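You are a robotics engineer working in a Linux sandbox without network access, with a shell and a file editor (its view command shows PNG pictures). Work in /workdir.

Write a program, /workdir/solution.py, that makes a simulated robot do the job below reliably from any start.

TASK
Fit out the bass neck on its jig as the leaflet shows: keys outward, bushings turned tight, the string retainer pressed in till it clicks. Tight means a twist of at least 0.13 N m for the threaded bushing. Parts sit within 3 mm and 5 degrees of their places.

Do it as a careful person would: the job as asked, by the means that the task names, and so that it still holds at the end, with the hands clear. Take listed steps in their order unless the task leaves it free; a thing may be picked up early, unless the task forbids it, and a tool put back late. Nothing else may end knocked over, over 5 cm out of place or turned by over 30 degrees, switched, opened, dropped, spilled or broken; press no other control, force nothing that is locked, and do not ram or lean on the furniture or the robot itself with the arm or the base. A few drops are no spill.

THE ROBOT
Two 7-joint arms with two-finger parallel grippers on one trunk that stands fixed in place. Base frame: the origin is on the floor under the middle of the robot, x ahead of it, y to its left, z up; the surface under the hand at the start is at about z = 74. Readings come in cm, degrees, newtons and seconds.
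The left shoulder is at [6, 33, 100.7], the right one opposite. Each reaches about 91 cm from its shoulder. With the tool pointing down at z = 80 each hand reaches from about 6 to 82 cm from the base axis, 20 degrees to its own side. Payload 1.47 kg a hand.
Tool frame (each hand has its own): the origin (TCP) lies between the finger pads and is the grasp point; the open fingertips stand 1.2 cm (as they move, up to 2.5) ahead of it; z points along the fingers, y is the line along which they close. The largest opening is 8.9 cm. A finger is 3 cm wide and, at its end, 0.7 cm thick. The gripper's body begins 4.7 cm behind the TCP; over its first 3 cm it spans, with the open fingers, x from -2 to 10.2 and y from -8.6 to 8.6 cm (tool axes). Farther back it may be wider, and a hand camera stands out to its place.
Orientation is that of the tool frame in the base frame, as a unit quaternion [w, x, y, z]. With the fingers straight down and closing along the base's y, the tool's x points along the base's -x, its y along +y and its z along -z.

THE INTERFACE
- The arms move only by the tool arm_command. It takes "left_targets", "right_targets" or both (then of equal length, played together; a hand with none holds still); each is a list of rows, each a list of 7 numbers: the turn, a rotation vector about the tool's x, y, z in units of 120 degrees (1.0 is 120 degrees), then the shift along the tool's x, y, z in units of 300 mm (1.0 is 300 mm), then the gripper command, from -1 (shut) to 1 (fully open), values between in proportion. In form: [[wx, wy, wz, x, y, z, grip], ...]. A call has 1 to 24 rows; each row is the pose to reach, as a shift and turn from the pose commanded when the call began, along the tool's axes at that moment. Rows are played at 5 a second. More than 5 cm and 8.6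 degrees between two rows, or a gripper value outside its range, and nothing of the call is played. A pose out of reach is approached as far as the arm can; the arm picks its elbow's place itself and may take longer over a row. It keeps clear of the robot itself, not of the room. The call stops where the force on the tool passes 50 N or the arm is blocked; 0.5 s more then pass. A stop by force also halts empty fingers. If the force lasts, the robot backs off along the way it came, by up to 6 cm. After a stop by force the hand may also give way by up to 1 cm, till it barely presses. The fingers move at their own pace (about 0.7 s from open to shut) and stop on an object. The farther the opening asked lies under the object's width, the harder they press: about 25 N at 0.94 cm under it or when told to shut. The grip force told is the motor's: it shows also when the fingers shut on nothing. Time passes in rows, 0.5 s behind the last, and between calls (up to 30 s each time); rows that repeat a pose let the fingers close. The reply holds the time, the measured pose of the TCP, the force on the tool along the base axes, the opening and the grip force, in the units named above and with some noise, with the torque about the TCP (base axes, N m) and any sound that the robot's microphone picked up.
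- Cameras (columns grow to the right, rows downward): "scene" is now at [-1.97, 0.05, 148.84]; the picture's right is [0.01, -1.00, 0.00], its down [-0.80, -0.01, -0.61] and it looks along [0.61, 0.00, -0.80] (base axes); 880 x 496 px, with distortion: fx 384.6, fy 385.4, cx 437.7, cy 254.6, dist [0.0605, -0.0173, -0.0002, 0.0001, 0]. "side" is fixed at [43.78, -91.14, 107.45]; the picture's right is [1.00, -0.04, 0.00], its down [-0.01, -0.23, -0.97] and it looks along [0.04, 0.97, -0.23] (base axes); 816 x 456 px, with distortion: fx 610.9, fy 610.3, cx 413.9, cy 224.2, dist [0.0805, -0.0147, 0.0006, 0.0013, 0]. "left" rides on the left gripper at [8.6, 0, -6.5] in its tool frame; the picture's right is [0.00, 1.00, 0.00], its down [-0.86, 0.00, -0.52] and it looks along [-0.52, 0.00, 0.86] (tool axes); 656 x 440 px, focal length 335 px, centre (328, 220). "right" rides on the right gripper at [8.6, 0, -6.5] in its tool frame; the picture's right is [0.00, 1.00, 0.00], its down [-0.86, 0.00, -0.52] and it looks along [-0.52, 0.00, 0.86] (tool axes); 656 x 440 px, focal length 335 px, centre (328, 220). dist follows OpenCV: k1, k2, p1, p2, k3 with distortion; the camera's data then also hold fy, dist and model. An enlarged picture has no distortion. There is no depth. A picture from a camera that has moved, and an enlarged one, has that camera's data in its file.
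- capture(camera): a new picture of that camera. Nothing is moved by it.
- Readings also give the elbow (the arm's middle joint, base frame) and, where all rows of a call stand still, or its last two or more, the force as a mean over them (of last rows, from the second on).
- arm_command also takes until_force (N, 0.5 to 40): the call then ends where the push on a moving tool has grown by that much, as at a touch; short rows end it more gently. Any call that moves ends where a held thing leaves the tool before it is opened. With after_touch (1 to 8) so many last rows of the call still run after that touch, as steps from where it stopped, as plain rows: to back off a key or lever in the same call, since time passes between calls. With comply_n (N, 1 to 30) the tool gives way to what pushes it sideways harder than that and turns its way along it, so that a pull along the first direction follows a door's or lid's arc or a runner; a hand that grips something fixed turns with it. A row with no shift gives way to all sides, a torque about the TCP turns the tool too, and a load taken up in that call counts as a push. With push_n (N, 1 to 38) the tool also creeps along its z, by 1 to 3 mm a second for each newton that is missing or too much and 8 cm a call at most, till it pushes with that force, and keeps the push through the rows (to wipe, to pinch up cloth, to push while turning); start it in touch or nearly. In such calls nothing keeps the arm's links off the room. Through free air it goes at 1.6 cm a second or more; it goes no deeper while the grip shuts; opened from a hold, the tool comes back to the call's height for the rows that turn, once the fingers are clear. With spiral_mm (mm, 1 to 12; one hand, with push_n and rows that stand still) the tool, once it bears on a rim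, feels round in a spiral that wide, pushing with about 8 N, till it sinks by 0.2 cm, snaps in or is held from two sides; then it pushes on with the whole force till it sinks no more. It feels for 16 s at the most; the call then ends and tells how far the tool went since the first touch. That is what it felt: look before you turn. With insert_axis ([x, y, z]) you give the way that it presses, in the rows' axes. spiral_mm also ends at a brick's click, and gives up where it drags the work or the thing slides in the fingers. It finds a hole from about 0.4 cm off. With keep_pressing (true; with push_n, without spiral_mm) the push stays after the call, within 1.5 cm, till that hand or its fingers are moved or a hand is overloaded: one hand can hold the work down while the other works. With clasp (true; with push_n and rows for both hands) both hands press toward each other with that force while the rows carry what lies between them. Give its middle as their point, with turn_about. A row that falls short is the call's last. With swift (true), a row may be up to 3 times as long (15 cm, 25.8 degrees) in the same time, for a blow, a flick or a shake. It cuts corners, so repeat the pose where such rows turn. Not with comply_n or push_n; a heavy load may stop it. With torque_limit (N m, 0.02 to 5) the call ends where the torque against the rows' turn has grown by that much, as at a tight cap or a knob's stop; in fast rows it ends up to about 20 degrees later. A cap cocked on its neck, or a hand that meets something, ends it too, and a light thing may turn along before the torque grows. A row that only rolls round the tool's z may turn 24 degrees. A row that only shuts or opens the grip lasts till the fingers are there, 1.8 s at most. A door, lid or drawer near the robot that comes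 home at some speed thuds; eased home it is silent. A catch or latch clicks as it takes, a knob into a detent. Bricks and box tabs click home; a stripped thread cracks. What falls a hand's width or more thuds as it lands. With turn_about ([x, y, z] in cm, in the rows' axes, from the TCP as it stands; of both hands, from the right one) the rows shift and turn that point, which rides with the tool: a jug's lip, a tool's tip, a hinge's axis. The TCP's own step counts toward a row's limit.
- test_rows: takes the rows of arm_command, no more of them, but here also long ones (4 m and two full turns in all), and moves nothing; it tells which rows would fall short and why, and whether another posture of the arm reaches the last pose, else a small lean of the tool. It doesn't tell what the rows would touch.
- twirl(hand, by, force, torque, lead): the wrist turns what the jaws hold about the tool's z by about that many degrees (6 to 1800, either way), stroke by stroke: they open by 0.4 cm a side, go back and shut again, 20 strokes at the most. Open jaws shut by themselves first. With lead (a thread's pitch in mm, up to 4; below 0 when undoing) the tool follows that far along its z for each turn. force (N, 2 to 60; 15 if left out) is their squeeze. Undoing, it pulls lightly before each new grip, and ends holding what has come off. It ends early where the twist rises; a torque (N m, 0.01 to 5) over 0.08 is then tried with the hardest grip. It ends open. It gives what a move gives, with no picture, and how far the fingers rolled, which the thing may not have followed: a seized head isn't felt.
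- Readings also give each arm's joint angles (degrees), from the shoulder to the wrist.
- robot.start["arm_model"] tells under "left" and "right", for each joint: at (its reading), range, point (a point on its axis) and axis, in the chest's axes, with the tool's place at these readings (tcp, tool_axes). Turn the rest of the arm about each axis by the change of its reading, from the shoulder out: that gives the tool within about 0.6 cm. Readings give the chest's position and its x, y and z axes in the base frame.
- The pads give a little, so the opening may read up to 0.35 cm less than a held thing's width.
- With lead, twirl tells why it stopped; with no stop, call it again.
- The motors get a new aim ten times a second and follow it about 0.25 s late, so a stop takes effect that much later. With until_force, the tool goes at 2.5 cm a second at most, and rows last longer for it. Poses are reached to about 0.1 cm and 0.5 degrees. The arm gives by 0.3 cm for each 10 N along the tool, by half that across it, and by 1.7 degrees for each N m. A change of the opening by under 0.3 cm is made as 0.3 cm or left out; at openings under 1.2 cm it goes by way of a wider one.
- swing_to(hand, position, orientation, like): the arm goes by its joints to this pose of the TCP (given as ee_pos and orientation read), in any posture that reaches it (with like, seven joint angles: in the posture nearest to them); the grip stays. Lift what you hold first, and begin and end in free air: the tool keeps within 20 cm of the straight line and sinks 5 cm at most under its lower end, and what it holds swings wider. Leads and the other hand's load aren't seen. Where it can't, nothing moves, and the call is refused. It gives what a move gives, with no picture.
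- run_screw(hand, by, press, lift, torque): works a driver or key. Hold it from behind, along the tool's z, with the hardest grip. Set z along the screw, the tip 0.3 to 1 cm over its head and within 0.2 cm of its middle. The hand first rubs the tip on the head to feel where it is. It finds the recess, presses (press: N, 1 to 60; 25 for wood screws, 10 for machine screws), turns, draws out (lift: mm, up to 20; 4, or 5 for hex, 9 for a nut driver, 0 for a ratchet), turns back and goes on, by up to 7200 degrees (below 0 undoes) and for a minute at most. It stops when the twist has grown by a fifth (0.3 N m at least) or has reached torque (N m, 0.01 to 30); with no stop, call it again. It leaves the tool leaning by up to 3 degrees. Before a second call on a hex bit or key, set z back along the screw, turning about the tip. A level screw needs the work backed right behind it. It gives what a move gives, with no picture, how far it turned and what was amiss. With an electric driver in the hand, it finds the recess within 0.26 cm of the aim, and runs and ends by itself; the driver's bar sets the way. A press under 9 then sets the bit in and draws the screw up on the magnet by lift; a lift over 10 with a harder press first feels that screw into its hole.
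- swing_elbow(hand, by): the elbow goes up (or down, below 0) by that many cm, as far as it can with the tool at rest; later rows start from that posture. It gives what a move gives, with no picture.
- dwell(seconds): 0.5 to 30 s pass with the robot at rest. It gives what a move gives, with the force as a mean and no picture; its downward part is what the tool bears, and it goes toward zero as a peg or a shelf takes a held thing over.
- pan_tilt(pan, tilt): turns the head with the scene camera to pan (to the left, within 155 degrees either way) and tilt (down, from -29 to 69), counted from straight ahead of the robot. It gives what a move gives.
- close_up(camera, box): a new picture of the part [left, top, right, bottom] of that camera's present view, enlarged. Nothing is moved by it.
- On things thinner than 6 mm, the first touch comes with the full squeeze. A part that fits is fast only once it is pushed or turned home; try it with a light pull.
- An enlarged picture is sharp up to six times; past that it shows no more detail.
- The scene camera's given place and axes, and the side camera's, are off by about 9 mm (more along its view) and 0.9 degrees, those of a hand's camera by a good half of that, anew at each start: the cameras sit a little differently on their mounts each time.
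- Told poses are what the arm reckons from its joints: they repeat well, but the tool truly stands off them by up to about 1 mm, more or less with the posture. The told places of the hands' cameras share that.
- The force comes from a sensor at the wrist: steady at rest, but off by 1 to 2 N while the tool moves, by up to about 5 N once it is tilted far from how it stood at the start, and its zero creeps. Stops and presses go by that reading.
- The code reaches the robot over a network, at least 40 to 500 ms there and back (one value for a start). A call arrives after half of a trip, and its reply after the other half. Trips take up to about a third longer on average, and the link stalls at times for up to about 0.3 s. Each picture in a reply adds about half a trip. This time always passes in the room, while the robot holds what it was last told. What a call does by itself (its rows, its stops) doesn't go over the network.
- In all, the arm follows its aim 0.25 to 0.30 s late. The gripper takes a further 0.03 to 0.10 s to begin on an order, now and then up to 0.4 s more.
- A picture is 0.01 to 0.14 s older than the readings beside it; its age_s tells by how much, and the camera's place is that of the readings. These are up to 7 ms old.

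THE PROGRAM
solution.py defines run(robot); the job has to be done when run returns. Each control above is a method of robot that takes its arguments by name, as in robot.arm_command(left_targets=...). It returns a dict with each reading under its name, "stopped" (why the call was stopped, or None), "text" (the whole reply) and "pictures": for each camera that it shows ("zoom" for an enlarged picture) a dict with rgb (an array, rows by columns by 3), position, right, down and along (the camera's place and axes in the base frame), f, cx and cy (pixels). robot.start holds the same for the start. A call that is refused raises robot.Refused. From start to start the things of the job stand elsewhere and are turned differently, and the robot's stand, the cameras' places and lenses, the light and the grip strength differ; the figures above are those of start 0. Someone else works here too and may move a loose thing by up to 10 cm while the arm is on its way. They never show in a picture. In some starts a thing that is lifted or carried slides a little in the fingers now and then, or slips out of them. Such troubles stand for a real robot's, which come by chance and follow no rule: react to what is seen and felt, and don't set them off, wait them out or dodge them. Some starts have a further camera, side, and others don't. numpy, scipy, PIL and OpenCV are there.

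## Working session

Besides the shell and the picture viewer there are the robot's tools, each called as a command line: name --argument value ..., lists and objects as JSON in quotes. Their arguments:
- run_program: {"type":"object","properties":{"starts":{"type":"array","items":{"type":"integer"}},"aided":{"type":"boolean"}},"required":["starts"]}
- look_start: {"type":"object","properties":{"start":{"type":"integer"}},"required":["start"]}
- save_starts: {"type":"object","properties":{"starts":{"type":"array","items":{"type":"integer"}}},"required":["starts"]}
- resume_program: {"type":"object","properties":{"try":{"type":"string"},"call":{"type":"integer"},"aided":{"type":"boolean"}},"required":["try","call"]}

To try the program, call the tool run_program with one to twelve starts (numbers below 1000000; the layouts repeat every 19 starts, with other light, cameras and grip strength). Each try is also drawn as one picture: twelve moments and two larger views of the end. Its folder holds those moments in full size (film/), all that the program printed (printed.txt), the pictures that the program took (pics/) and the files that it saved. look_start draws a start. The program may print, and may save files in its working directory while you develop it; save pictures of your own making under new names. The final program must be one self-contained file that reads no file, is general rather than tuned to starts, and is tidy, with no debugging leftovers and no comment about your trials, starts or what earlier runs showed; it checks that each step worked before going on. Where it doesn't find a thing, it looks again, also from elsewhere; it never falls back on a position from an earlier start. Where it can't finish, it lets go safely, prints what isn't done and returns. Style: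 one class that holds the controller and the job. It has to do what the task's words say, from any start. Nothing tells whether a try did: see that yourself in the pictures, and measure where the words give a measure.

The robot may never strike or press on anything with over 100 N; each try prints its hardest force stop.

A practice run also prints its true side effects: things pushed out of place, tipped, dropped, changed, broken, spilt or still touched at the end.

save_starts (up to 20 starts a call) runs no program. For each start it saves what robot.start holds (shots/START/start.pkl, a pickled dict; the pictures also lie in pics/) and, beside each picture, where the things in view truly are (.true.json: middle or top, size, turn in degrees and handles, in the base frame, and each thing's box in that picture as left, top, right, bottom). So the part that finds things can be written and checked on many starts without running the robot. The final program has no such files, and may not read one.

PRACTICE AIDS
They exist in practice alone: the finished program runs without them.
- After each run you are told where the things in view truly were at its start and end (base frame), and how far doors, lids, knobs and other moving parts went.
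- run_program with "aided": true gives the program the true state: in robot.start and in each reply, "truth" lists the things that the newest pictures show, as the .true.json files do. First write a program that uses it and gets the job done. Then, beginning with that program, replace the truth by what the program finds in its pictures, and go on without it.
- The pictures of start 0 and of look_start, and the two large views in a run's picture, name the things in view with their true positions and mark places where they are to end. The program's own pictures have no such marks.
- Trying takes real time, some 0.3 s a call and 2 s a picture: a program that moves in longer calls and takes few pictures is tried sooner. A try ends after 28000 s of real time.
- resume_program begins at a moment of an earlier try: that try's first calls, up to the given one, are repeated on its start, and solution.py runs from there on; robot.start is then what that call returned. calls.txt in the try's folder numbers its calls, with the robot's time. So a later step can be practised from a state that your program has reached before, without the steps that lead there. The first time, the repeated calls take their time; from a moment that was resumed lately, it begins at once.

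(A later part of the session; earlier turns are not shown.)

```bash
cd /workdir; cat src/b_shapes.py; cat /tmp/d.py; cat dev/x_par.py; cat dev/x_place.py
```

```text
# --------------------------------------------------------------------------------- shapes

def circle(radius, x=0.0, y=0.0, count=24):
    turn = np.arange(count) * 2 * np.pi / count
    return np.c_[x + radius * np.sin(turn), y + radius * np.cos(turn)]


def hexagon(across_flats):
    return circle(across_flats / np.sqrt(3), count=6)


def rectangle(length, width, x=0.0, y=0.0):
    return np.array([[-1, -1], [1, -1], [1, 1], [-1, 1]]) * [length / 2, width / 2] + [x, y]


def level(outline, *heights):
    """The corners of an outline at each of the heights."""
    return np.vstack([np.c_[outline, np.full(len(outline), z)] for z in heights])


def make_shape(solids, loops=(), lines=(), spacing=0.25, creases=True):
    """Sample the edges of convex solids, and of loops and lines drawn on their top faces."""
    edges = []
    for corners in solids:
        hull = ConvexHull(corners)
        for face, neighbours in enumerate(hull.neighbors):
            for corner, other in enumerate(neighbours):
                normals = hull.equations[[face, other], :3]
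                if face < other and angle(*normals) > 2:
                    edges.append((*corners[np.delete(hull.simplices[face], corner)], *normals))
    up = np.array([0.0, 0.0, 1.0])
    for loop in loops:
        edges += [(a, b, up, up) for a, b in zip(loop, np.roll(loop, -1, axis=0))]
    for line in lines:
        edges += [(a, b, up, up) for a, b in zip(line[:-1], line[1:])]
    samples = []
    for a, b, first, second in edges:
        a, b = np.array(a, float), np.array(b, float)
        count = int(np.ceil(norm(b - a) / spacing))
        crisp = creases and not 1 < angle(first, second) < 35
        samples += [(*(a + (b - a) * (i + 0.5) / count), *(b - a) / norm(b - a), *first, *second,
                     crisp, norm(b - a) / count) for i in range(count)]
    samples = np.array(samples)
    planes = [np.unique(ConvexHull(corners).equations.round(4), axis=0) for corners in solids]
    return SimpleNamespace(points=samples[:, 0:3], tangents=samples[:, 3:6], planes=planes,
                           normals=samples[:, 6:12].reshape(-1, 2, 3), crisp=samples[:, 12] > 0,
                           lengths=samples[:, 13], solids=solids, corners=np.vstack(solids))


# The jig and the neck have their origin amid the four pockets or holes, with x toward the heel.
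POSTS = [(-2.5, 2.5), (2.5, 2.5), (-2.5, -2.5), (2.5, -2.5)]
PLATE_TOP, POCKET_FLOOR = 1.7, 1.2
BODY_TOP, POST_TOP, BARREL = 1.4, 4.88, 0.79
HEADSTOCK_TOP, SLOT_FLOOR, FRETBOARD_TOP = 1.41, 1.48, 2.12
NECK_SEAT = POCKET_FLOOR + BODY_TOP
RETAINER_HOLE, NUT_SLOT, NECK_BALANCE, CRADLE = 4.91, 7.22, 17.3, 39.0


def jig_shape():
    solids = [level(rectangle(11.97, 9.18), 0, PLATE_TOP), level(rectangle(37.2, 7.54, 24.4), 0, 1.2),
              level(rectangle(3.96, 6.3, CRADLE), 1.2, NECK_SEAT),
              *(level(rectangle(3.96, 0.7, CRADLE, y), 1.2, 3.45) for y in (-3.43, 3.43))]
    pockets = [level(rectangle(3.08, 2.48, x, y), PLATE_TOP) for x, y in POSTS]
    screws = [level(circle(0.33, x, y, 12), 1.3) for x in (7.9, 42.02) for y in (-2.78, 2.78)]
    return make_shape(solids, pockets + screws, spacing=0.4)


def neck_shape():
    frets = 7.58 + 53.32 * (1 - 2 ** (-np.arange(19) / 12))
    fretboard = np.array([(7.56, -2.19), (43, -2.74), (43, 2.74), (7.56, 2.19)])
    half = np.array([(-6.4, 2.4), (-6.35, 2.8), (-6.05, 3.22), (-4.6, 4.06), (-3.7, 4.31), (3.6, 4.08),
                     (4.4, 3.86), (5, 3.38), (6, 2.3)])
    solids = [level(np.r_[half, half * [1, -1]], 0, 1.38), level(fretboard, 1.45, FRETBOARD_TOP),
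              level(rectangle(0.54, 4.38, 6.62), 1.45, FRETBOARD_TOP)]
    holes = [level(circle(0.74, x, y, 20), HEADSTOCK_TOP) for x, y in POSTS]
    holes.append(level(circle(0.21, RETAINER_HOLE, 0, 10), HEADSTOCK_TOP))
    dots = [level(circle(0.325, frets[n - 1:n + 1].mean(), y, 10), FRETBOARD_TOP)
            for n, y in ((3, 0), (5, 0), (7, 0), (9, 0), (12, -0.9), (12, 0.9), (15, 0), (17, 0))]
    wires = [[(x + side, -1.9, 2.17), (x + side, 1.9, 2.17)] for x in frets[1:] for side in (-0.105, 0.105)]
    return make_shape(solids, holes + dots, wires, spacing=0.5)


def head_shape():
    """A machine head: origin under the post, key along -y."""
    turn = np.arange(28) * 2 * np.pi / 28
    radius = 1.207 - 0.065 * np.cos(2 * turn) - 0.064 * np.cos(3 * turn)
    face, rim = (np.c_[r * np.sin(turn), -4.189 - r * np.cos(turn)] for r in (radius, radius + 0.167))
    body = np.r_[level(rectangle(2.98, 2.39), 0.15), level(rectangle(2.93, 2.35), 1.37)]
    cap = np.r_[level(circle(0.453), 4.758), level(circle(0.358), POST_TOP)]
    shaft = level(circle(0.298, 0, 0.975, 16), -3.3, -1.0)[:, [0, 2, 1]]
    key = np.r_[level(face, 0.72, 1.226), level(rim, 0.97, 1.032)]
    slot = [[(x, -0.3, POST_TOP), (x, 0.3, POST_TOP)] for x in (-0.06, 0.06)]
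    return make_shape([body, level(circle(0.673), 1.0, 1.8), level(circle(0.45), 1.0, 4.76), cap, shaft, key],
                      lines=slot)


def bushing_shape():
    """A bushing: origin under the barrel, two flats facing x."""
    return make_shape([level(circle(0.652), 0, BARREL), level(circle(1.064), BARREL, 0.911),
                       np.r_[level(hexagon(1.716), 0.911, 1.495), level(hexagon(1.58), 1.6)]],
                      [level(hexagon(0.851), 1.6)], spacing=0.2)


def nut_shape():
    """The nut: origin under its middle, with four string marks across its top."""
    marks = [level(rectangle(0.61, 0.26, 0, y), 1.1, 1.205) for y in (-1.65, -0.55, 0.55, 1.65)]
    return make_shape([level(rectangle(0.6, 4.4), 0, 1.2), *marks], spacing=0.2)


def retainer_shape():
    """The string retainer: origin in the middle of its head, pin along -z."""
    return make_shape([np.r_[level(circle(0.8), -0.35, 0.3), level(circle(0.7), -0.4, 0.4)],
                       level(circle(0.5), -0.7, -0.4),
                       np.r_[level(circle(0.2, count=12), -1.5, -0.7), level(circle(0.12, count=12), -1.6)]],
                      spacing=0.12, creases=False)


SHAPES = {"jig": jig_shape(), "neck": neck_shape(), "head": head_shape(), "bushing": bushing_shape(),
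          "nut": nut_shape(), "retainer": retainer_shape(),
          "board": make_shape([level(rectangle(21, 4), 0, 0.8)], spacing=0.5)}
WORK_AREA = np.array([(-29, -20.5, 0), (51, 25, 0)])  # the bench round the jig, in the jig's axes


def settled(kind, frame):
    """The pose raised or lowered so that the thing lies on the table."""
    lowest = apply(frame, SHAPES[kind].corners)[:, 2].min() if tilt_of(frame) > 1 else frame[2, 3]
    return moved(frame, z=TABLE - lowest)


def loose_kind(kind, count, least, turn, symmetry, span, usual=((0, 0),), fallen=(), propped=(), tint=None):
    """What the search needs to know of a kind of thing.

    These are: how many there are, the least score of a match, the step of the turns to try, the turn
    that leaves it looking the same, the height of a close picture, the (pitch, roll) of the ways that it
    lies as a rule, after a fall and propped on something, and the mix of log colours that marks it out.
    """
    usual, fallen, propped = ([settled(kind, pose(pitch=pitch, roll=roll)) for pitch, roll in ways]
                              for ways in (usual, fallen, propped))
    return SimpleNamespace(count=count, least=least, turn=turn, symmetry=symmetry, span=span, usual=usual,
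                           restings=usual + fallen, ways=usual + fallen + propped, tint=tint)


LOOSE = {"neck": loose_kind("neck", 1, 0.45, 3, 360, 20),
         "board": loose_kind("board", 1, 0.7, 3, 180, 20),
         "head": loose_kind("head", 4, 0.4, 5, 360, 12,
                            fallen=[(90, 0), (-90, 0), (106, 0), (-106, 0), (0, -90), (0, -102), (0, 140)],
                            propped=[(20, 0), (-20, 0), (0, 20), (0, -20)]),
         "bushing": loose_kind("bushing", 4, 0.4, 10, 60, 5, fallen=[(95, 0), (180, 0), (67, 0)], tint=(0.7, 0.3, -1)),
         "nut": loose_kind("nut", 1, 0.36, 5, 180, 6, fallen=[(90, 0), (180, 0)], tint=(0, 0, 1)),
         "retainer": loose_kind("retainer", 1, 0.33, 10, 10, 5, [(90, 0), (180, 0), (62, 0)], tint=(0, -1.3, 0))}
LEVELS = (0, 1.4, 4.3)  # the heights of the table, the jig and the fitted neck


def points_of(thing):
    return apply(thing.pose, SHAPES[thing.kind].points)


def off_table(kind, frame):
    """How far the thing's lowest point is over the table; zero where it rests on the table."""
    gap = frame[2, 3] - settled(kind, frame)[2, 3]
    return gap if gap > 0.3 else 0.0


def head_seat(x, y):
    return pose(x, y, POCKET_FLOOR, 0 if y < 0 else 180)


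def seated_heads(jig):
    """Points on the four machine heads as they are to sit in the jig."""
    return np.vstack([apply(jig @ head_seat(x, y), SHAPES["head"].points) for x, y in POSTS])


CAMERA_MOUNT = pose(8.63, 0, -6.48, pitch=-31.15) @ pose(yaw=90)


def tip_ahead(opening):
    """How far the fingertips stand ahead of the TCP."""
    return np.interp(opening, [0, 1.07, 2.2, 3.6, 5.28, 7.08, 8.87], [2.45, 2.5, 2.48, 2.39, 2.2, 1.79, 1.2])


def hand_boxes(opening):
    """The hand as boxes (low corner, high corner) in the tool frame, the fingers first."""
    tip, inner = tip_ahead(opening), opening / 2
    boxes = []
    for half, thickness, near, far in ((1.5, 0.75, 0, 3.5), (0.9, 1.4, 0.75, 3.5), (1.5, 3, 3.5, 5), (1.5, 4.2, 5, 8)):
        boxes += [[(-half, inner, tip - far), (half, inner + thickness, tip - near)],
                  [(-half, -inner - thickness, tip - far), (half, -inner, tip - near)]]
    return np.array(boxes + [[(-2, -5, -12), (10.5, 5, -4.7)]])


def box_planes(low, high):
    return np.c_[np.r_[np.eye(3), -np.eye(3)], np.r_[-np.asarray(high), low]]


import sys; sys.path.insert(0,'/workdir/dev')
from fake import *
f=fitter(2,(51.3,26)); s=pickle.load(open('/workdir/runs/034_start40/state314.pkl','rb')); vars(f).update(s)
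th=[t for t in f.things if t.kind=='retainer'][0]
for T in (pose(46.33,16.23,75.53,-86.8,1.0), pose(46.33,16.23,75.6,-86.8), pose(40.33,16.23,75.53,-86.8,1.0)):
    th.pose=T
    neck=f.fitted['neck']; goals=[neck.pose@pose(RETAINER_HOLE,0,HEADSTOCK_TOP+.7,t) for t in ROUND]
    ob=f.obstacles(th); own=points_of(th)
    for g in [g for g in GRASPS['retainer'] if g.use=='fit'][:12:2]:
        tool=T@g.hold
        print(round(clearance(tool,g.opening,ob,TABLE),2),[round(clearance(moved(tool,z=z),g.opening,own,TABLE),2) for z in (0,.7,1.4)],f.wrist_roll('left',tool))
    print(f.direct_grasp(th,goals))
print('---')
g=[g for g in GRASPS['retainer'] if g.use=='fit'][0]
print([f.wrist_roll('left',goal@g.hold) for goal in goals[::3]], [slant(goal@g.hold) for goal in goals[::6]], slant(th.pose@g.hold), g.cost, f.tried)
print(neck.pose)
print('+++')
import inspect as I
print(I.getsource(NeckFitter.choose_grasp))
print(f.choose_grasp(['left'],th,['fit'],goals))
print(f.choose_grasp(['left'],th,['fit']))
print(f.wrist_roll('left',th.pose@g.hold), f.posture('left',th.pose@g.hold), f.posture('left',at_height(th.pose@g.hold,88)))
STATE = '/workdir/runs/034_start40/state314.pkl'
SPOTS = [(10, -4.9, 3.5), (8, -4.8, 3.5), (11, -4.6, 3.5), (7.2, -5.0, 3.5), (0, 0, 7.5), (12, -3.6, 6), (0, -7, 4.5)]
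# practice only: let the retainer fall at chosen spots and test the recovery
def truth_of(f, kind):
    t = f.robot.capture(camera='scene').get('truth', [])
    J = f.jig['left']
    return [(apply(inv(J), x['centre']).round(1).tolist(), x.get('yaw')) for x in t if kind in x['name']]
def get(f, kind, goals, n=6):
    for i in range(n):
        try:
            th = f.nearest(kind, goals[0]); return th, f.fetch(th, goals)
        except FAULTS as e:
            print(f'{kind}: {e}', truth_of(f, kind)); f.surveyed = False
            with suppress(*FAULTS): f.let_go()
    raise SystemExit('STUCK')
def dev_run(robot):
    f = restore(robot, STATE); J = f.jig['left']; neck = f.fitted['neck']
    goals = [neck.pose @ pose(RETAINER_HOLE, 0, HEADSTOCK_TOP + 0.7, turn) for turn in ROUND]
    try:
        for a, c, z in SPOTS:
            th, (hand, goal) = get(f, 'retainer', goals)
            f.carry('left', moved(goal, *(apply(J, [a, c, z]) - goal[:3, 3])))
            f.release('left', 1.5); f.rise('left'); f.park('left')
            print('DROP', (a, c, z), truth_of(f, 'retainer')); f.surveyed = False
        f.work()
    except SystemExit as e: print(e)
```

```bash
cd /workdir; cat src/c_zgrasps.py src/f_handling.py
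```

```text
# --------------------------------------------------------------------------------- grasps

def pinches(use, point, width, yaws, leans=(0,), rolls=(0,), asides=(0,), depth=0.0, spares=(1.0, 0.5), cost=0.0):
    """Grasps in a thing's axes, for one use: to fit it, give it to the other hand, move it or drag it.

    The tool points down the thing's z. It is turned by a yaw, rolled about its x, leant about its
    closing line and shifted aside along its x. Its fingertips reach past the point by the depth; with
    no depth, their lowest corner stays level with it. Spare is the extra opening on the way there.
    """
    grasps = []
    for yaw, lean, roll in product(yaws, leans, rolls):
        dip = 0 if depth else 1.3 * abs(np.sin(np.radians(lean))) + width / 2 * abs(np.sin(np.radians(roll)))
        turned = moved(downward(*point, yaw), z=dip) @ pose(roll=roll) @ pose(pitch=lean)
        grasps += [SimpleNamespace(use=use, width=width, opening=width + spare, cost=cost + abs(aside) - spare / 2,
                                   hold=moved(turned, *turned[:3, :3] @ [aside, 0, depth - tip_ahead(width)]))
                   for aside, spare in product(asides, spares)]
    return grasps


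ROUND, FLATS, STEEP, SHIFTS = range(0, 360, 15), range(30, 390, 60), (-60, -45, -30, 30, 45, 60), (0, -1, 1)
GRASPS = {
    "neck": [*(grasp for off in (0, -1.5, 1.5, -3, 3)
               for grasp in pinches("fit", (NECK_BALANCE + off, 0, 0.25), 4.8, (0, 180), (0, -15, 15, 30, 40),
                                    range(-16, 17, 4), spares=(2, 1), cost=abs(off))),
             *pinches("move", (NECK_BALANCE, 0, 1.35), 4.8, (0, 180), cost=3),
             *(grasp for use, along in (("drag heel", 25), ("drag heel", 31), ("drag headstock", 10))
               for grasp in pinches(use, (along, 0, FRETBOARD_TOP), 0, (90, 270), (15, 30, 45), spares=[0]))],
    "head": [*(grasp for yaw in ROUND for grasp in pinches("fit", (0, 0, 2.4), 0.9, [yaw], (0, -20, 20), spares=[1.4],
                                                           cost=abs(wrap(yaw - 90)) / 90)),
             *(grasp for depth in (0.65, 0.35)
               for grasp in pinches("move", (0, 0, 3.25), 0.9, ROUND, STEEP, depth=depth, spares=[1.4], cost=-depth)),
             *pinches("move", (0, 0, 2.2), 0.9, ROUND, STEEP, asides=SHIFTS, spares=[1.4], cost=1),
             *pinches("move", (0, 0, 0.7), 2.96, (90, 270), ROUND, asides=SHIFTS, depth=0.4, cost=1),
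             *pinches("move", (0, -4.19, 0.97), 0.5, ROUND, [0], (-90, 90), depth=0.7, spares=[1.4], cost=2)],
    "bushing": [*pinches("fit", (0, 0, 1.0), 1.7, FLATS),
                *pinches("give", (0, 0, -0.88), 1.3, ROUND, [-90], depth=0.4),
                *pinches("give", (0, 0, 0.62), 1.3, ROUND, [180]),
                *pinches("move", (0, 0, 1.0), 1.7, FLATS, asides=(-0.8, 0.8)),
                *pinches("move", (0, 0, 0.85), 2.13, ROUND, ROUND, asides=SHIFTS, depth=0.35, cost=1),
                *pinches("move", (0, 0, 0.8), 1.6, ROUND, [0], (-110, -90, -66, 66, 90, 110), SHIFTS, 0.4, [1.2], 3)],
    "nut": [*pinches("fit", (0, 0, 0.75), 0.6, (90, 270), spares=(1.2, 0.7)),
            *pinches("give", (0, 0, 0.6), 4.4, (0, 180), (-90, 180), depth=0.15),
            *pinches("move", (0, 0, 0.75), 0.6, (90, 270), asides=(-1.5, 1.5), spares=(1.2, 0.7)),
            *pinches("move", (0, 0, 0.45), 0.6, (90, 270), [180], asides=(0, -1.5, 1.5), spares=(1.2, 0.7)),
            *pinches("move", (0, 0, 0.6), 1.2, (90, 270), [0], (-90, 90), (0, -1.5, 1.5), depth=0.15),
            *pinches("move", (0, 0, 0.6), 4.4, (0, 180), (0, -90, 90, 180), asides=SHIFTS, depth=0.15, cost=1)],
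    "retainer": [*pinches("fit", (0, 0, -0.14), 1.6, ROUND),
                 *pinches("give", (0, 0, -2.35), 0.4, ROUND, [-90], depth=0.5, spares=(1.2, 0.7)),
                 *pinches("give", (0, 0, -0.85), 0.4, ROUND, [180], spares=[1.0]),
                 *pinches("give", (0, 0, -1.1), 0.4, ROUND, [180], asides=SHIFTS, spares=[1.0], cost=0.5),
                 *pinches("move", (0, 0, 0), 1.6, ROUND, ROUND, asides=SHIFTS, depth=0.4, cost=1),
                 *pinches("move", (0, 0, -0.6), 2.0, ROUND, [0], (-90, 90), SHIFTS, depth=0.5, cost=4)]}


def rough_grasps(thing):
    """For a small thing in a tight place: ways to nip it across its outline as it lies, or to rake it by its top."""
    points, asides = points_of(thing), (0, -0.6, 0.6, -1.2, 1.2)
    middle = points.mean(axis=0)
    grasps = pinches("rake", (*middle[:2], points[:, 2].max()), 0, ROUND, asides=asides, spares=[0])
    for yaw, depth in product(ROUND, (0.5, 0.25)):
        line = downward(0, 0, 0, yaw)[:3, 1]
        across = (points - middle) @ line
        grasps += pinches("nip", middle + line * (across.min() + across.max()) / 2, np.ptp(across), [yaw],
                          (0, -30, 30), [0], asides, depth, (0.8, 0.4), -4 * depth)
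    for grasp in grasps:
        grasp.hold = inv(thing.pose) @ grasp.hold
    return grasps


def slant(tool):
    """What it costs that a tool does not point straight down; endless where it leans too far."""
    lean, roll = np.degrees(np.arccos(np.clip(-tool[2, 2], -1, 1))), np.degrees(np.arcsin(min(1, abs(tool[2, 1]))))
    return lean / 15 + roll / 4 if lean < 63 and roll < 30 else np.inf


def box_corners(boxes):
    return np.array([(box[i, 0], box[j, 1], box[k, 2]) for box in boxes for i, j, k in np.ndindex(2, 2, 2)])


def clearance(tool, opening, points, floor):
    """The least distance from the hand to the points; zero where it meets the floor that it works on."""
    boxes = hand_boxes(opening)
    if apply(tool, box_corners(boxes))[:, 2].min() < floor + 0.1:
        return 0.0
    local = apply(inv(tool), points[norm(points[:, :2] - tool[:2, 3], axis=1) < 14])
    return norm(np.maximum(boxes[:, :1] - local, local - boxes[:, 1:]).clip(0), axis=2).min(initial=9)


def way_out(points, obstacles):
    """The least level shift that frees a thing's points from under the obstacles' points."""
    tree = KDTree(obstacles[obstacles[:, 2] > points[:, 2].min() + 1.3, :2])
    shifts = np.vstack([(0, 0), *(circle(radius, count=12) for radius in (0.7, 1.4, 2.1, 2.8))])
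    return max(shifts, key=lambda shift: min(tree.query(points[:, :2] + shift)[0].min(), 0.5) - 0.05 * norm(shift))


def open_ways(points, obstacles):
    """Level shifts that lead a thing's points away from the obstacles' points beside it, the best first."""
    beside = (obstacles[:, 2] > points[:, 2].min() + 0.2) & (obstacles[:, 2] < points[:, 2].max() + 0.4)
    tree, middle = KDTree(obstacles[beside, :2]), points[:, :2].mean(axis=0)
    return sorted(circle(3.5), key=lambda shift: -tree.query(middle + np.linspace(shift / 4, shift, 8))[0].min())


def headroom(load, obstacles, margin):
    """How far the load's points must be raised to pass over the obstacles' points by the margin."""
    low, high = load[:, :2].min(axis=0) - 1, load[:, :2].max(axis=0) + 1
    obstacles = obstacles[((obstacles[:, :2] > low) & (obstacles[:, :2] < high)).all(axis=1)]
    pairs = KDTree(load[:, :2]).sparse_distance_matrix(KDTree(obstacles[:, :2]), 1.0, output_type="ndarray")
    overlap = obstacles[pairs["j"], 2] - load[pairs["i"], 2]
    return max(0, overlap.max(initial=-9) + margin, TABLE + PLATE_TOP + 0.6 - load[:, 2].min())


    # -------------------------------------------------------------------------- planning

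    def obstacles(self, *left_out):
        """Points on all known things, and on a fence round the work area that stands for the rest."""
        (left, near, _), (right, far, _) = WORK_AREA
        rails = [np.linspace(a, b, 60) for z in (3, 6, 9) for a, b in (
            ((left - 5, near, z), (left - 5, far, z)), ((right + 5, near, z), (right + 5, far, z)),
            ((left, far + z / 2, z), (right, far + z / 2, z)))]
        return np.vstack([apply(self.jig["left"], np.vstack(rails)),
                          *(points_of(thing) for thing in self.things if not any(thing is each for each in left_out))])

    def wrist_roll(self, hand, tool):
        """The last joint's angle at a pose; None unless the hand also reaches the free air above it."""
        for target in (at_height(tool, TABLE + FREE_AIR), tool):
            joints = self.posture(hand, target)
            if joints is None or abs(joints[6]) > 150:
                return None
        return joints[6]

    def choose_grasp(self, hands, thing, uses, goals=(), frame=None):
        """The best grasp with which a hand can take the thing and bring it to one of the goals, if any.

        The thing lies at the frame if one is given. The grasp names its hand and its goal; it is
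        None where there is no way. A grasp that has failed counts for less, and is left out after twice.
        """
        frame = thing.pose if frame is None else frame
        obstacles, own = self.obstacles(thing), apply(frame, SHAPES[thing.kind].points)
        floor = TABLE + off_table(thing.kind, frame)
        rough = "nip" in uses or "rake" in uses
        options = [(grasp.cost + slant(frame @ grasp.hold), grasp)
                   for grasp in (rough_grasps(thing) if rough else GRASPS[thing.kind]) if grasp.use in uses]
        best, least = None, np.inf
        for cost, grasp in sorted(options, key=lambda option: option[0]):
            if cost >= least:
                break
            tool = frame @ grasp.hold
            ends = [goal for goal in goals or [frame] if slant(goal @ grasp.hold) < np.inf]
            room = clearance(tool, grasp.opening, obstacles, floor) if ends else 0
            grazes = (clearance(moved(tool, z=z), grasp.opening, own, floor) < 0.06 for z in (0, 0.7, 1.4))
            if room < 0.08 or grasp.width and any(grazes):
                continue
            if rough or "move" in uses:
                ends = [goal for goal in ends if clearance(goal @ grasp.hold, grasp.opening, obstacles, TABLE) > 0.08]
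            for rank, hand in enumerate(hands):
                failures = sum(hand == other and norm(between(tool, each) * [1, 1, 1, 0.05, 0.05, 0.05]) < 1
                               for other, each in self.tried)
                extra = rank / 2 + 4 * max(0, 0.6 - room) + (1.5 * failures if failures < 2 else np.inf)
                first = self.wrist_roll(hand, tool) if ends and cost + extra < least else None
                for goal in [] if first is None else ends:
                    last = self.wrist_roll(hand, goal @ grasp.hold)
                    total = np.inf if last is None else cost + extra + abs(last - first) / 150 + abs(last) / 500
                    if total < least:
                        best, least = SimpleNamespace(**vars(grasp), hand=hand, goal=goal, total=total), total
        return best

    def free_places(self, thing):
        """Groups of poses on the open bench where the thing could rest; the best first."""
        obstacles = KDTree(np.r_[self.obstacles(thing), seated_heads(self.jig["left"])][:, :2])

        def is_free(place):
            return obstacles.query(apply(place, SHAPES[thing.kind].points)[:, :2])[0].min() > 0.6

        if thing.kind == "neck":
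            spots = [(-14, 0), (-16, 0), *product((13.5, 15, 17), (0, -4, -8))]
            places = [self.jig["left"] @ pose(along, across, 0, turn) for across, turn in spots for along in (0, 5, -5)]
            return [[place] for place in filter(is_free, places)]
        places = [self.on_jig(along, across)[:2] for along in range(0, 30, 2) for across in (-15, -13, -11, -9, 9, 11)]
        needed = 7 if thing.kind == "head" else 4.5
        places.sort(key=lambda place: abs(place[1] - 2) / 30 + place[0] / 60 - min(obstacles.query(place)[0], needed))
        spins = [pose(yaw=spin) for spin in range(0, 360, LOOSE[thing.kind].symmetry)]
        restings = [max((resting @ spin for spin in spins), key=lambda each: each[2, :3] @ thing.pose[2, :3])
                    for resting in LOOSE[thing.kind].restings]
        restings.append(settled(thing.kind, moved(thing.pose, *-thing.pose[:3, 3])))
        return [list(filter(is_free, (pose(*place, 0, turn) @ resting for turn in range(0, 360, 45))))
                for resting in restings for place in places[:6:2]]

    def direct_grasp(self, thing, goals, frame=None):
        """A grasp to fit the thing at one of the goals or, where it is overturned, to hand it over."""
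        frame = thing.pose if frame is None else frame
        if tilt_of(frame) > 45:
            return self.choose_grasp(["right"], thing, ["give"], frame=frame)
        return self.choose_grasp(HANDS if thing.kind == "neck" else ["left"], thing, ["fit"], goals, frame)

    def moving_grasp(self, thing, goals):
        """A grasp to set the thing down in the open, if possible so that a direct grasp can follow."""
        for anyhow, group in product((False, True), self.free_places(thing)):
            places = [place for place in group if anyhow or self.direct_grasp(thing, goals, place)]
            grasp = places and self.choose_grasp(HANDS, thing, ["fit", "give", "move"], places)
            if grasp:
                grasp.use = "move"
                return grasp
        if thing.kind != "neck":
            raked = [moved(thing.pose, *shift) for shift in open_ways(points_of(thing), self.obstacles(thing))[:2]]
            for use, places in (("nip", sum(self.free_places(thing)[-3:], [])), ("rake", raked)):
                if grasp := places and self.choose_grasp(HANDS, thing, [use], places):
                    return grasp
        self.tried.clear()
        raise RuntimeError(f"neither hand can get at the {thing.kind}")

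    def dragging_grasp(self, neck, goals):
        """A way to draw one end of the neck nearer, so that it turns about the other end and can be gripped."""
        jig, obstacles = KDTree(points_of(self.fitted["jig"])[:, :2]), self.obstacles(neck)
        ranked = []
        for use, pivot, sense in (("drag heel", 0, 1), ("drag headstock", CRADLE, -1)):
            for turn in np.arange(2, 22, 2) * sense * np.sign(neck.pose[1, 0]):
                place = neck.pose @ pose(pivot, 0, 0, turn) @ pose(-pivot)
                points = apply(place, SHAPES["neck"].points)
                if jig.query(points[:, :2])[0].min() < 1.2 or norm(way_out(points, obstacles)) > 1:
                    break
                grasp = self.direct_grasp(neck, goals, place)
                ranked.append((grasp.total if grasp else points[:, 0].mean(), use, place))
        for _, use, place in sorted(ranked, key=lambda each: each[0]):
            if grasp := self.choose_grasp(HANDS, neck, [use], [place]):
                return grasp
        self.tried.clear()
        raise RuntimeError("the neck is out of reach")

    # -------------------------------------------------------------------------- handling

    def take(self, thing, plan):
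        """Look at a thing, grip it as the plan then says and lift it clear. Returns the grasp."""
        hand = "left"
        with suppress(RuntimeError):
            hand = plan().hand
        self.inspect(hand, thing)
        grasp, others = plan(), self.screens(thing)
        hand, tool = grasp.hand, thing.pose @ grasp.hold
        self.tried.append((hand, tool))
        self.opening[hand] = grasp.opening
        self.travel(hand, moved(tool, z=4))
        view = self.look(hand, apply(tool, [0, 0, 2]), LOOSE[thing.kind].span)
        fit = refine([view], thing.kind, thing.pose, (0.3, 0.3, 0, 0, 0, 3), 0.25, others)
        if fit.support < 0.45:
            raise RuntimeError(f"the {thing.kind} has moved")
        thing.pose = fit.pose
        if grasp.use == "rake":
            self.rake(hand, thing.pose @ grasp.hold, grasp.goal @ grasp.hold)
            raise RuntimeError(f"the {thing.kind} could not be gripped and was raked out")
        if not self.move(hand, thing.pose @ grasp.hold, until_force=5):
            raise RuntimeError(f"the fingers met something over the {thing.kind}")
        width = self.grip(hand, 0)
        width = max(width, 0.6) if grasp.use == "nip" else grasp.width
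        shift, origin = np.zeros(2), []
        if not off_table(thing.kind, thing.pose):
            shift = way_out(points_of(thing), self.obstacles(thing))
            origin = [moved(thing.pose, *shift)]
        self.held[hand] = SimpleNamespace(thing=thing, width=width, pose=inv(grasp.hold), origin=origin)
        self.check_hold(hand)
        start = self.aim[hand]
        sideways = [moved(start, z=0.15), moved(start, *shift, 0.15)] if shift.any() else []
        self.move(hand, *sideways, moved(start, *shift, 1.2), pace=1)
        self.check_hold(hand)
        self.tried.pop()
        self.ruled_out.clear()
        return grasp

    def rake(self, hand, start, end):
        """Set the shut fingertips lightly on a thing and draw them level from one tool pose to another."""
        self.move(hand, moved(start, z=0.6))
        self.move(hand, moved(start, z=-0.5), pace=0.1, until_force=3)
        self.move(hand, at_height(end, self.aim[hand][2, 3]), pace=0.25, until_force=10)

    def check_hold(self, hand):
        held = self.held[hand]
        held.thing.pose = self.tool(hand) @ held.pose
        if not -0.3 < self.width(hand) - held.width < 0.25:
            raise RuntimeError(f"the {held.thing.kind} is not properly in the fingers")

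    def sight_held(self, hand):
        """Measure how the held thing sits in the fingers. Returns the view."""
        self.check_hold(hand)
        held = self.held[hand]
        kind = held.thing.kind
        view = self.look(hand, apply(self.tool(hand), [1, 0, 2.5]), LOOSE[kind].span)
        pads, twist = view.tool @ pose(z=2), 0.05 if kind == "nut" else 2
        fit = refine([view], kind, view.tool @ held.pose, (0.1, 0.1, 0, 0, 0, twist), 0.15, axes=pads)
        near, far = [(0, 0)], product((0, -0.7, 0.7), (0, 0.5, 1, 1.5))
        for slides in [near] if fit.support > 0.7 else [near, far]:
            starts = [view.tool @ moved(held.pose, x, 0, z) for x, z in slides]
            slid = best_fit([view], kind, starts, (0.4, 0.1, 0.4, twist, 8, 4 * twist), 0.4, axes=pads)
            if slid.support > fit.support + 0.08 and slid.evidence > fit.evidence:
                fit = slid
        if fit.support < 0.5:
            raise RuntimeError(f"the {kind} has slipped in the fingers")
        held.pose, held.thing.pose = inv(view.tool) @ fit.pose, fit.pose
        return view

    def sight_seat(self, view, base, seat):
        """A seat's pose, corrected by the sight of the thing that bears it."""
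        starts = [moved(base.pose, *shift * view.tool[:2, 0]) for shift in (0, -0.12, 0.12)]
        fit = best_fit([view], base.kind, starts, (0.1, 0.1, 0, 0, 0, 0.2), 0.15, self.screens(base))
        return fit.pose @ inv(base.pose) @ seat

    def carry(self, hand, goal):
        """Bring the held thing to a pose, just high enough to clear what lies on the way."""
        held, start = self.held[hand], self.aim[hand]
        target = goal @ inv(held.pose)
        joints, now = self.posture(hand, target), self.state[hand + "_joint angles"]
        if joints is None:
            raise RuntimeError(f"the {hand} hand cannot bring the {held.thing.kind} to its place")
        turn = SIDE[hand] * (joints[6] - now[6] - joints[0] + now[0])
        turn += wrap(yaw_of(target) - yaw_of(start) - turn)
        shift, lean = target[:3, 3] - start[:3, 3], between(start, pose(yaw=-turn) @ target)[3:]
        count = int(np.ceil(max(norm(shift) / 2.5, (abs(turn) + norm(lean)) / 7, 1)))
        path = []
        for share in np.arange(count + 1) / count:
            frame = pose(yaw=share * turn) @ start @ step([0, 0, 0, *share * lean])
            path.append(moved(frame, *(start[:3, 3] + share * shift - frame[:3, 3])))
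        load = np.r_[apply(held.pose, SHAPES[held.thing.kind].points), box_corners(hand_boxes(held.width))]
        obstacles = self.obstacles(held.thing)
        margin = 2.8 if held.thing.kind == "neck" else 1.4
        lifts = [headroom(apply(frame, load), obstacles, margin) for frame in path]
        lifts = [max(lift - 1.5 * max(0, abs(i - k) - 1) for k, lift in enumerate(lifts)) for i in range(len(path))]
        arrived = self.move(hand, *(moved(frame, z=lift) for frame, lift in zip(path, lifts)), target, pace=3)
        self.check_hold(hand)
        if not arrived or norm(between(self.tool(hand), target)[:3]) > 1:
            raise RuntimeError(f"the {held.thing.kind} was held up on its way")

    def lower(self, hand, goal, start, force=4):
        """Lower the held thing from a height over its goal till it touches. Returns its height then."""
        held = self.held[hand]
        target = goal @ inv(held.pose)
        self.move(hand, moved(target, z=start), pace=1.5)
        self.move(hand, moved(target, z=-0.4), pace=0.25, until_force=force)
        self.check_hold(hand)
        return held.thing.pose[2, 3] - goal[2, 3]

    def release(self, hand, spare=1.0):
        """Open the fingers a little. Returns the thing."""
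        held = self.held.pop(hand)
        held.thing.pose = self.tool(hand) @ held.pose
        self.grip(hand, self.width(hand) + spare)
        return held.thing

    def put_down(self, hand, place):
        self.carry(hand, moved(place, z=1.8))
        self.lower(hand, place, 1.5)
        self.release(hand).pose = place
        self.rise(hand)

    def insert(self, hand, goal, rim, entered, force=4, base=None, parallax=0.0):
        """Put the held thing into its seat, trying round about while it lands on the rim.

        Rim and entered are the thing's heights over the seat when it lies on the rim and when it is
        surely in. The seat's pose is corrected by the sight of the base that bears it, and returned.
        Parallax is how much farther from the camera the tool has to go than the picture tells.
        """
        for offset in [(0, 0), (0, 0), *circle(0.05, count=6), *circle(0.1, count=8)]:
            view = self.sight_held(hand)
            seat = self.sight_seat(view, base, goal) if base else goal
            height = self.lower(hand, moved(seat, *offset - parallax * view.tool[:2, 0]), rim + 0.3, force)
            if height < entered:
                return seat
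            self.move(hand, moved(self.aim[hand], z=max(0.5, rim + 0.7 - height)), pace=1)
        raise RuntimeError(f"the {self.held[hand].thing.kind} did not go in")

    def press(self, point, force):
        """Press on a point with the shut left fingertips. Returns how far over the point they stay."""
        tool = downward(*point, 180) @ pose(z=-tip_ahead(0))
        if apart(self.aim["left"], tool) > 3:
            self.travel("left", at_height(tool, TABLE + FREE_AIR))
        self.move("left", at_height(self.aim["left"], max(self.aim["left"][2, 3], tool[2, 3] + 2.5)))
        self.grip("left", 0)
        self.move("left", moved(tool, z=2.5), moved(tool, z=1.0))
        self.send("left", [moved(tool, z=z) for z in np.linspace(1.0, -0.2 - GIVE * force, 24)], until_force=force)
        height = self.tool("left")[2, 3] - tool[2, 3]
        self.move("left", moved(tool, z=3))
        return height

    def move_into_the_open(self, thing, goals=()):
        grasp = self.take(thing, partial(self.moving_grasp, thing, goals))
        self.put_down(grasp.hand, grasp.goal)

    def clear_away(self, kind, frames, *kept):
        """Move the small loose things into the open that are in the way of a thing at these poses."""
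        space = KDTree(np.vstack([apply(frame, SHAPES[kind].points) for frame in frames])[:, :2])
        for thing in self.things:
            small = thing.kind in GRASPS and thing.kind != "neck"
            loose = not (thing.fixed or any(thing is each for each in kept))
            if small and loose and space.query(points_of(thing)[:, :2])[0].min() < 1:
                self.move_into_the_open(thing)

    def drag_nearer(self, neck, goals):
        """Press the shut fingertips on a neck that lies too far off to be gripped, and draw it in."""
        grasp = self.dragging_grasp(neck, goals)
        change = between(neck.pose, grasp.goal)
        places = [neck.pose @ step(share * change) for share in np.linspace(0, 1, 17)]
        self.clear_away("neck", places)
        tools = [place @ grasp.hold for place in places]
        self.opening[grasp.hand] = 0
        self.travel(grasp.hand, moved(tools[0], z=1))
        stroke = [tools[0], moved(tools[0], z=-0.8), *(moved(tool, z=-1.5) for tool in tools), moved(tools[-1], z=2)]
        if self.send(grasp.hand, stroke, until_force=35)["stopped"]:
            raise RuntimeError("the neck could not be drawn nearer")
        self.rise(grasp.hand)
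        neck.pose = grasp.goal

    def fetch(self, thing, goals):
        """Get a loose thing into a hand that can bring it to one of the goals. Returns the hand and that goal."""
        for _ in range(4):
            grasp = self.take(thing, lambda: self.direct_grasp(thing, goals) or self.moving_grasp(thing, goals))
            if grasp.use == "fit":
                return grasp.hand, grasp.goal
            if grasp.use == "give":
                self.hand_over()
                hold = inv(self.held["left"].pose)
                return "left", min(goals, key=lambda goal: abs(wrap(yaw_of(goal @ hold) - 175)))
            self.put_down(grasp.hand, grasp.goal)
        raise RuntimeError(f"neither hand can get at the {thing.kind}")

    def hand_over(self):
        """Pass an overturned thing from the right hand to the left hand, which takes it by its top."""
        held = self.held["right"]
        thing, turn = held.thing, angle(-held.pose[:3, 2], [0, 0, 1])
        place = np.clip(self.jig["left"][0, 3] - 10, 45, 56), 0, TABLE + np.interp(turn, [90, 180], [9, 20])
        giving = downward(*place, 90) @ pose(pitch=-turn / 2) @ pose(*-held.pose[:3, 3])
        if thing.pose[1, 3] > 0:
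            self.carry("right", moved(thing.pose, *(place - thing.pose[:3, 3])))
        self.carry("right", giving @ held.pose)
        facing = giving @ pose(0, 0, 0, 180, -turn)

        def facing_grasp():
            return min((each for each in GRASPS[thing.kind] if each.use == "fit"),
                       key=lambda each: norm(between(facing, thing.pose @ each.hold)[3:]))

        grasp = facing_grasp()
        self.grip("left", grasp.width + 1.8)
        self.swing("left", thing.pose @ grasp.hold @ pose(0, 3, -7))
        views = [self.look("left", thing.pose[:3, 3], LOOSE[thing.kind].span)]
        self.move("left", thing.pose @ grasp.hold @ pose(z=-2.5))
        views.append(self.look("left", thing.pose[:3, 3], LOOSE[thing.kind].span))
        self.check_hold("right")
        fingers = [(self.tool("right"), [box_planes(*box) for box in hand_boxes(held.width)], 0.08)]
        starts = [moved(thing.pose, *giving[:3, 2] * slide) @ pose(yaw=spin) for slide in (0, 0.3, 0.6)
                  for spin in (range(-24, 36, 12) if thing.kind == "bushing" else [0])]
        fit = best_fit(views, thing.kind, starts, (0.3, 0.3, 0.3, 4, 4, 4), 0.4, fingers)
        thing.pose = fit.pose
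        grasp = facing_grasp()
        if fit.support < 0.5 or not self.move("left", fit.pose @ grasp.hold, until_force=4):
            raise RuntimeError(f"the {thing.kind} could not be handed over")
        self.grip("left", 0)
        self.held["left"] = SimpleNamespace(thing=thing, width=grasp.width, pose=inv(grasp.hold), origin=[])
        self.check_hold("left")
        self.release("right", 2)
        self.move("right", self.aim["right"] @ pose(z=-6))
        self.park("right")
        self.sight_held("left")

    def let_go(self):
        """Put down whatever the hands still hold, and raise them."""
        if len(self.held) == 2:
            self.release("left", 2)
            self.move("left", self.aim["left"] @ pose(z=-6))
        for hand, held in list(self.held.items()):
            held.width = self.width(hand)
            if held.width > 0.2:
                with suppress(RuntimeError):
                    self.park(OTHER[hand])
                    for place in held.origin + sum(self.free_places(held.thing), []):
                        tool = place @ inv(held.pose)
                        if slant(tool) < np.inf and self.wrist_roll(hand, tool) is not None:
                            self.put_down(hand, place)
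                            break
            if hand in self.held:
                self.release(hand)
        for hand in HANDS:
            self.rise(hand)
```

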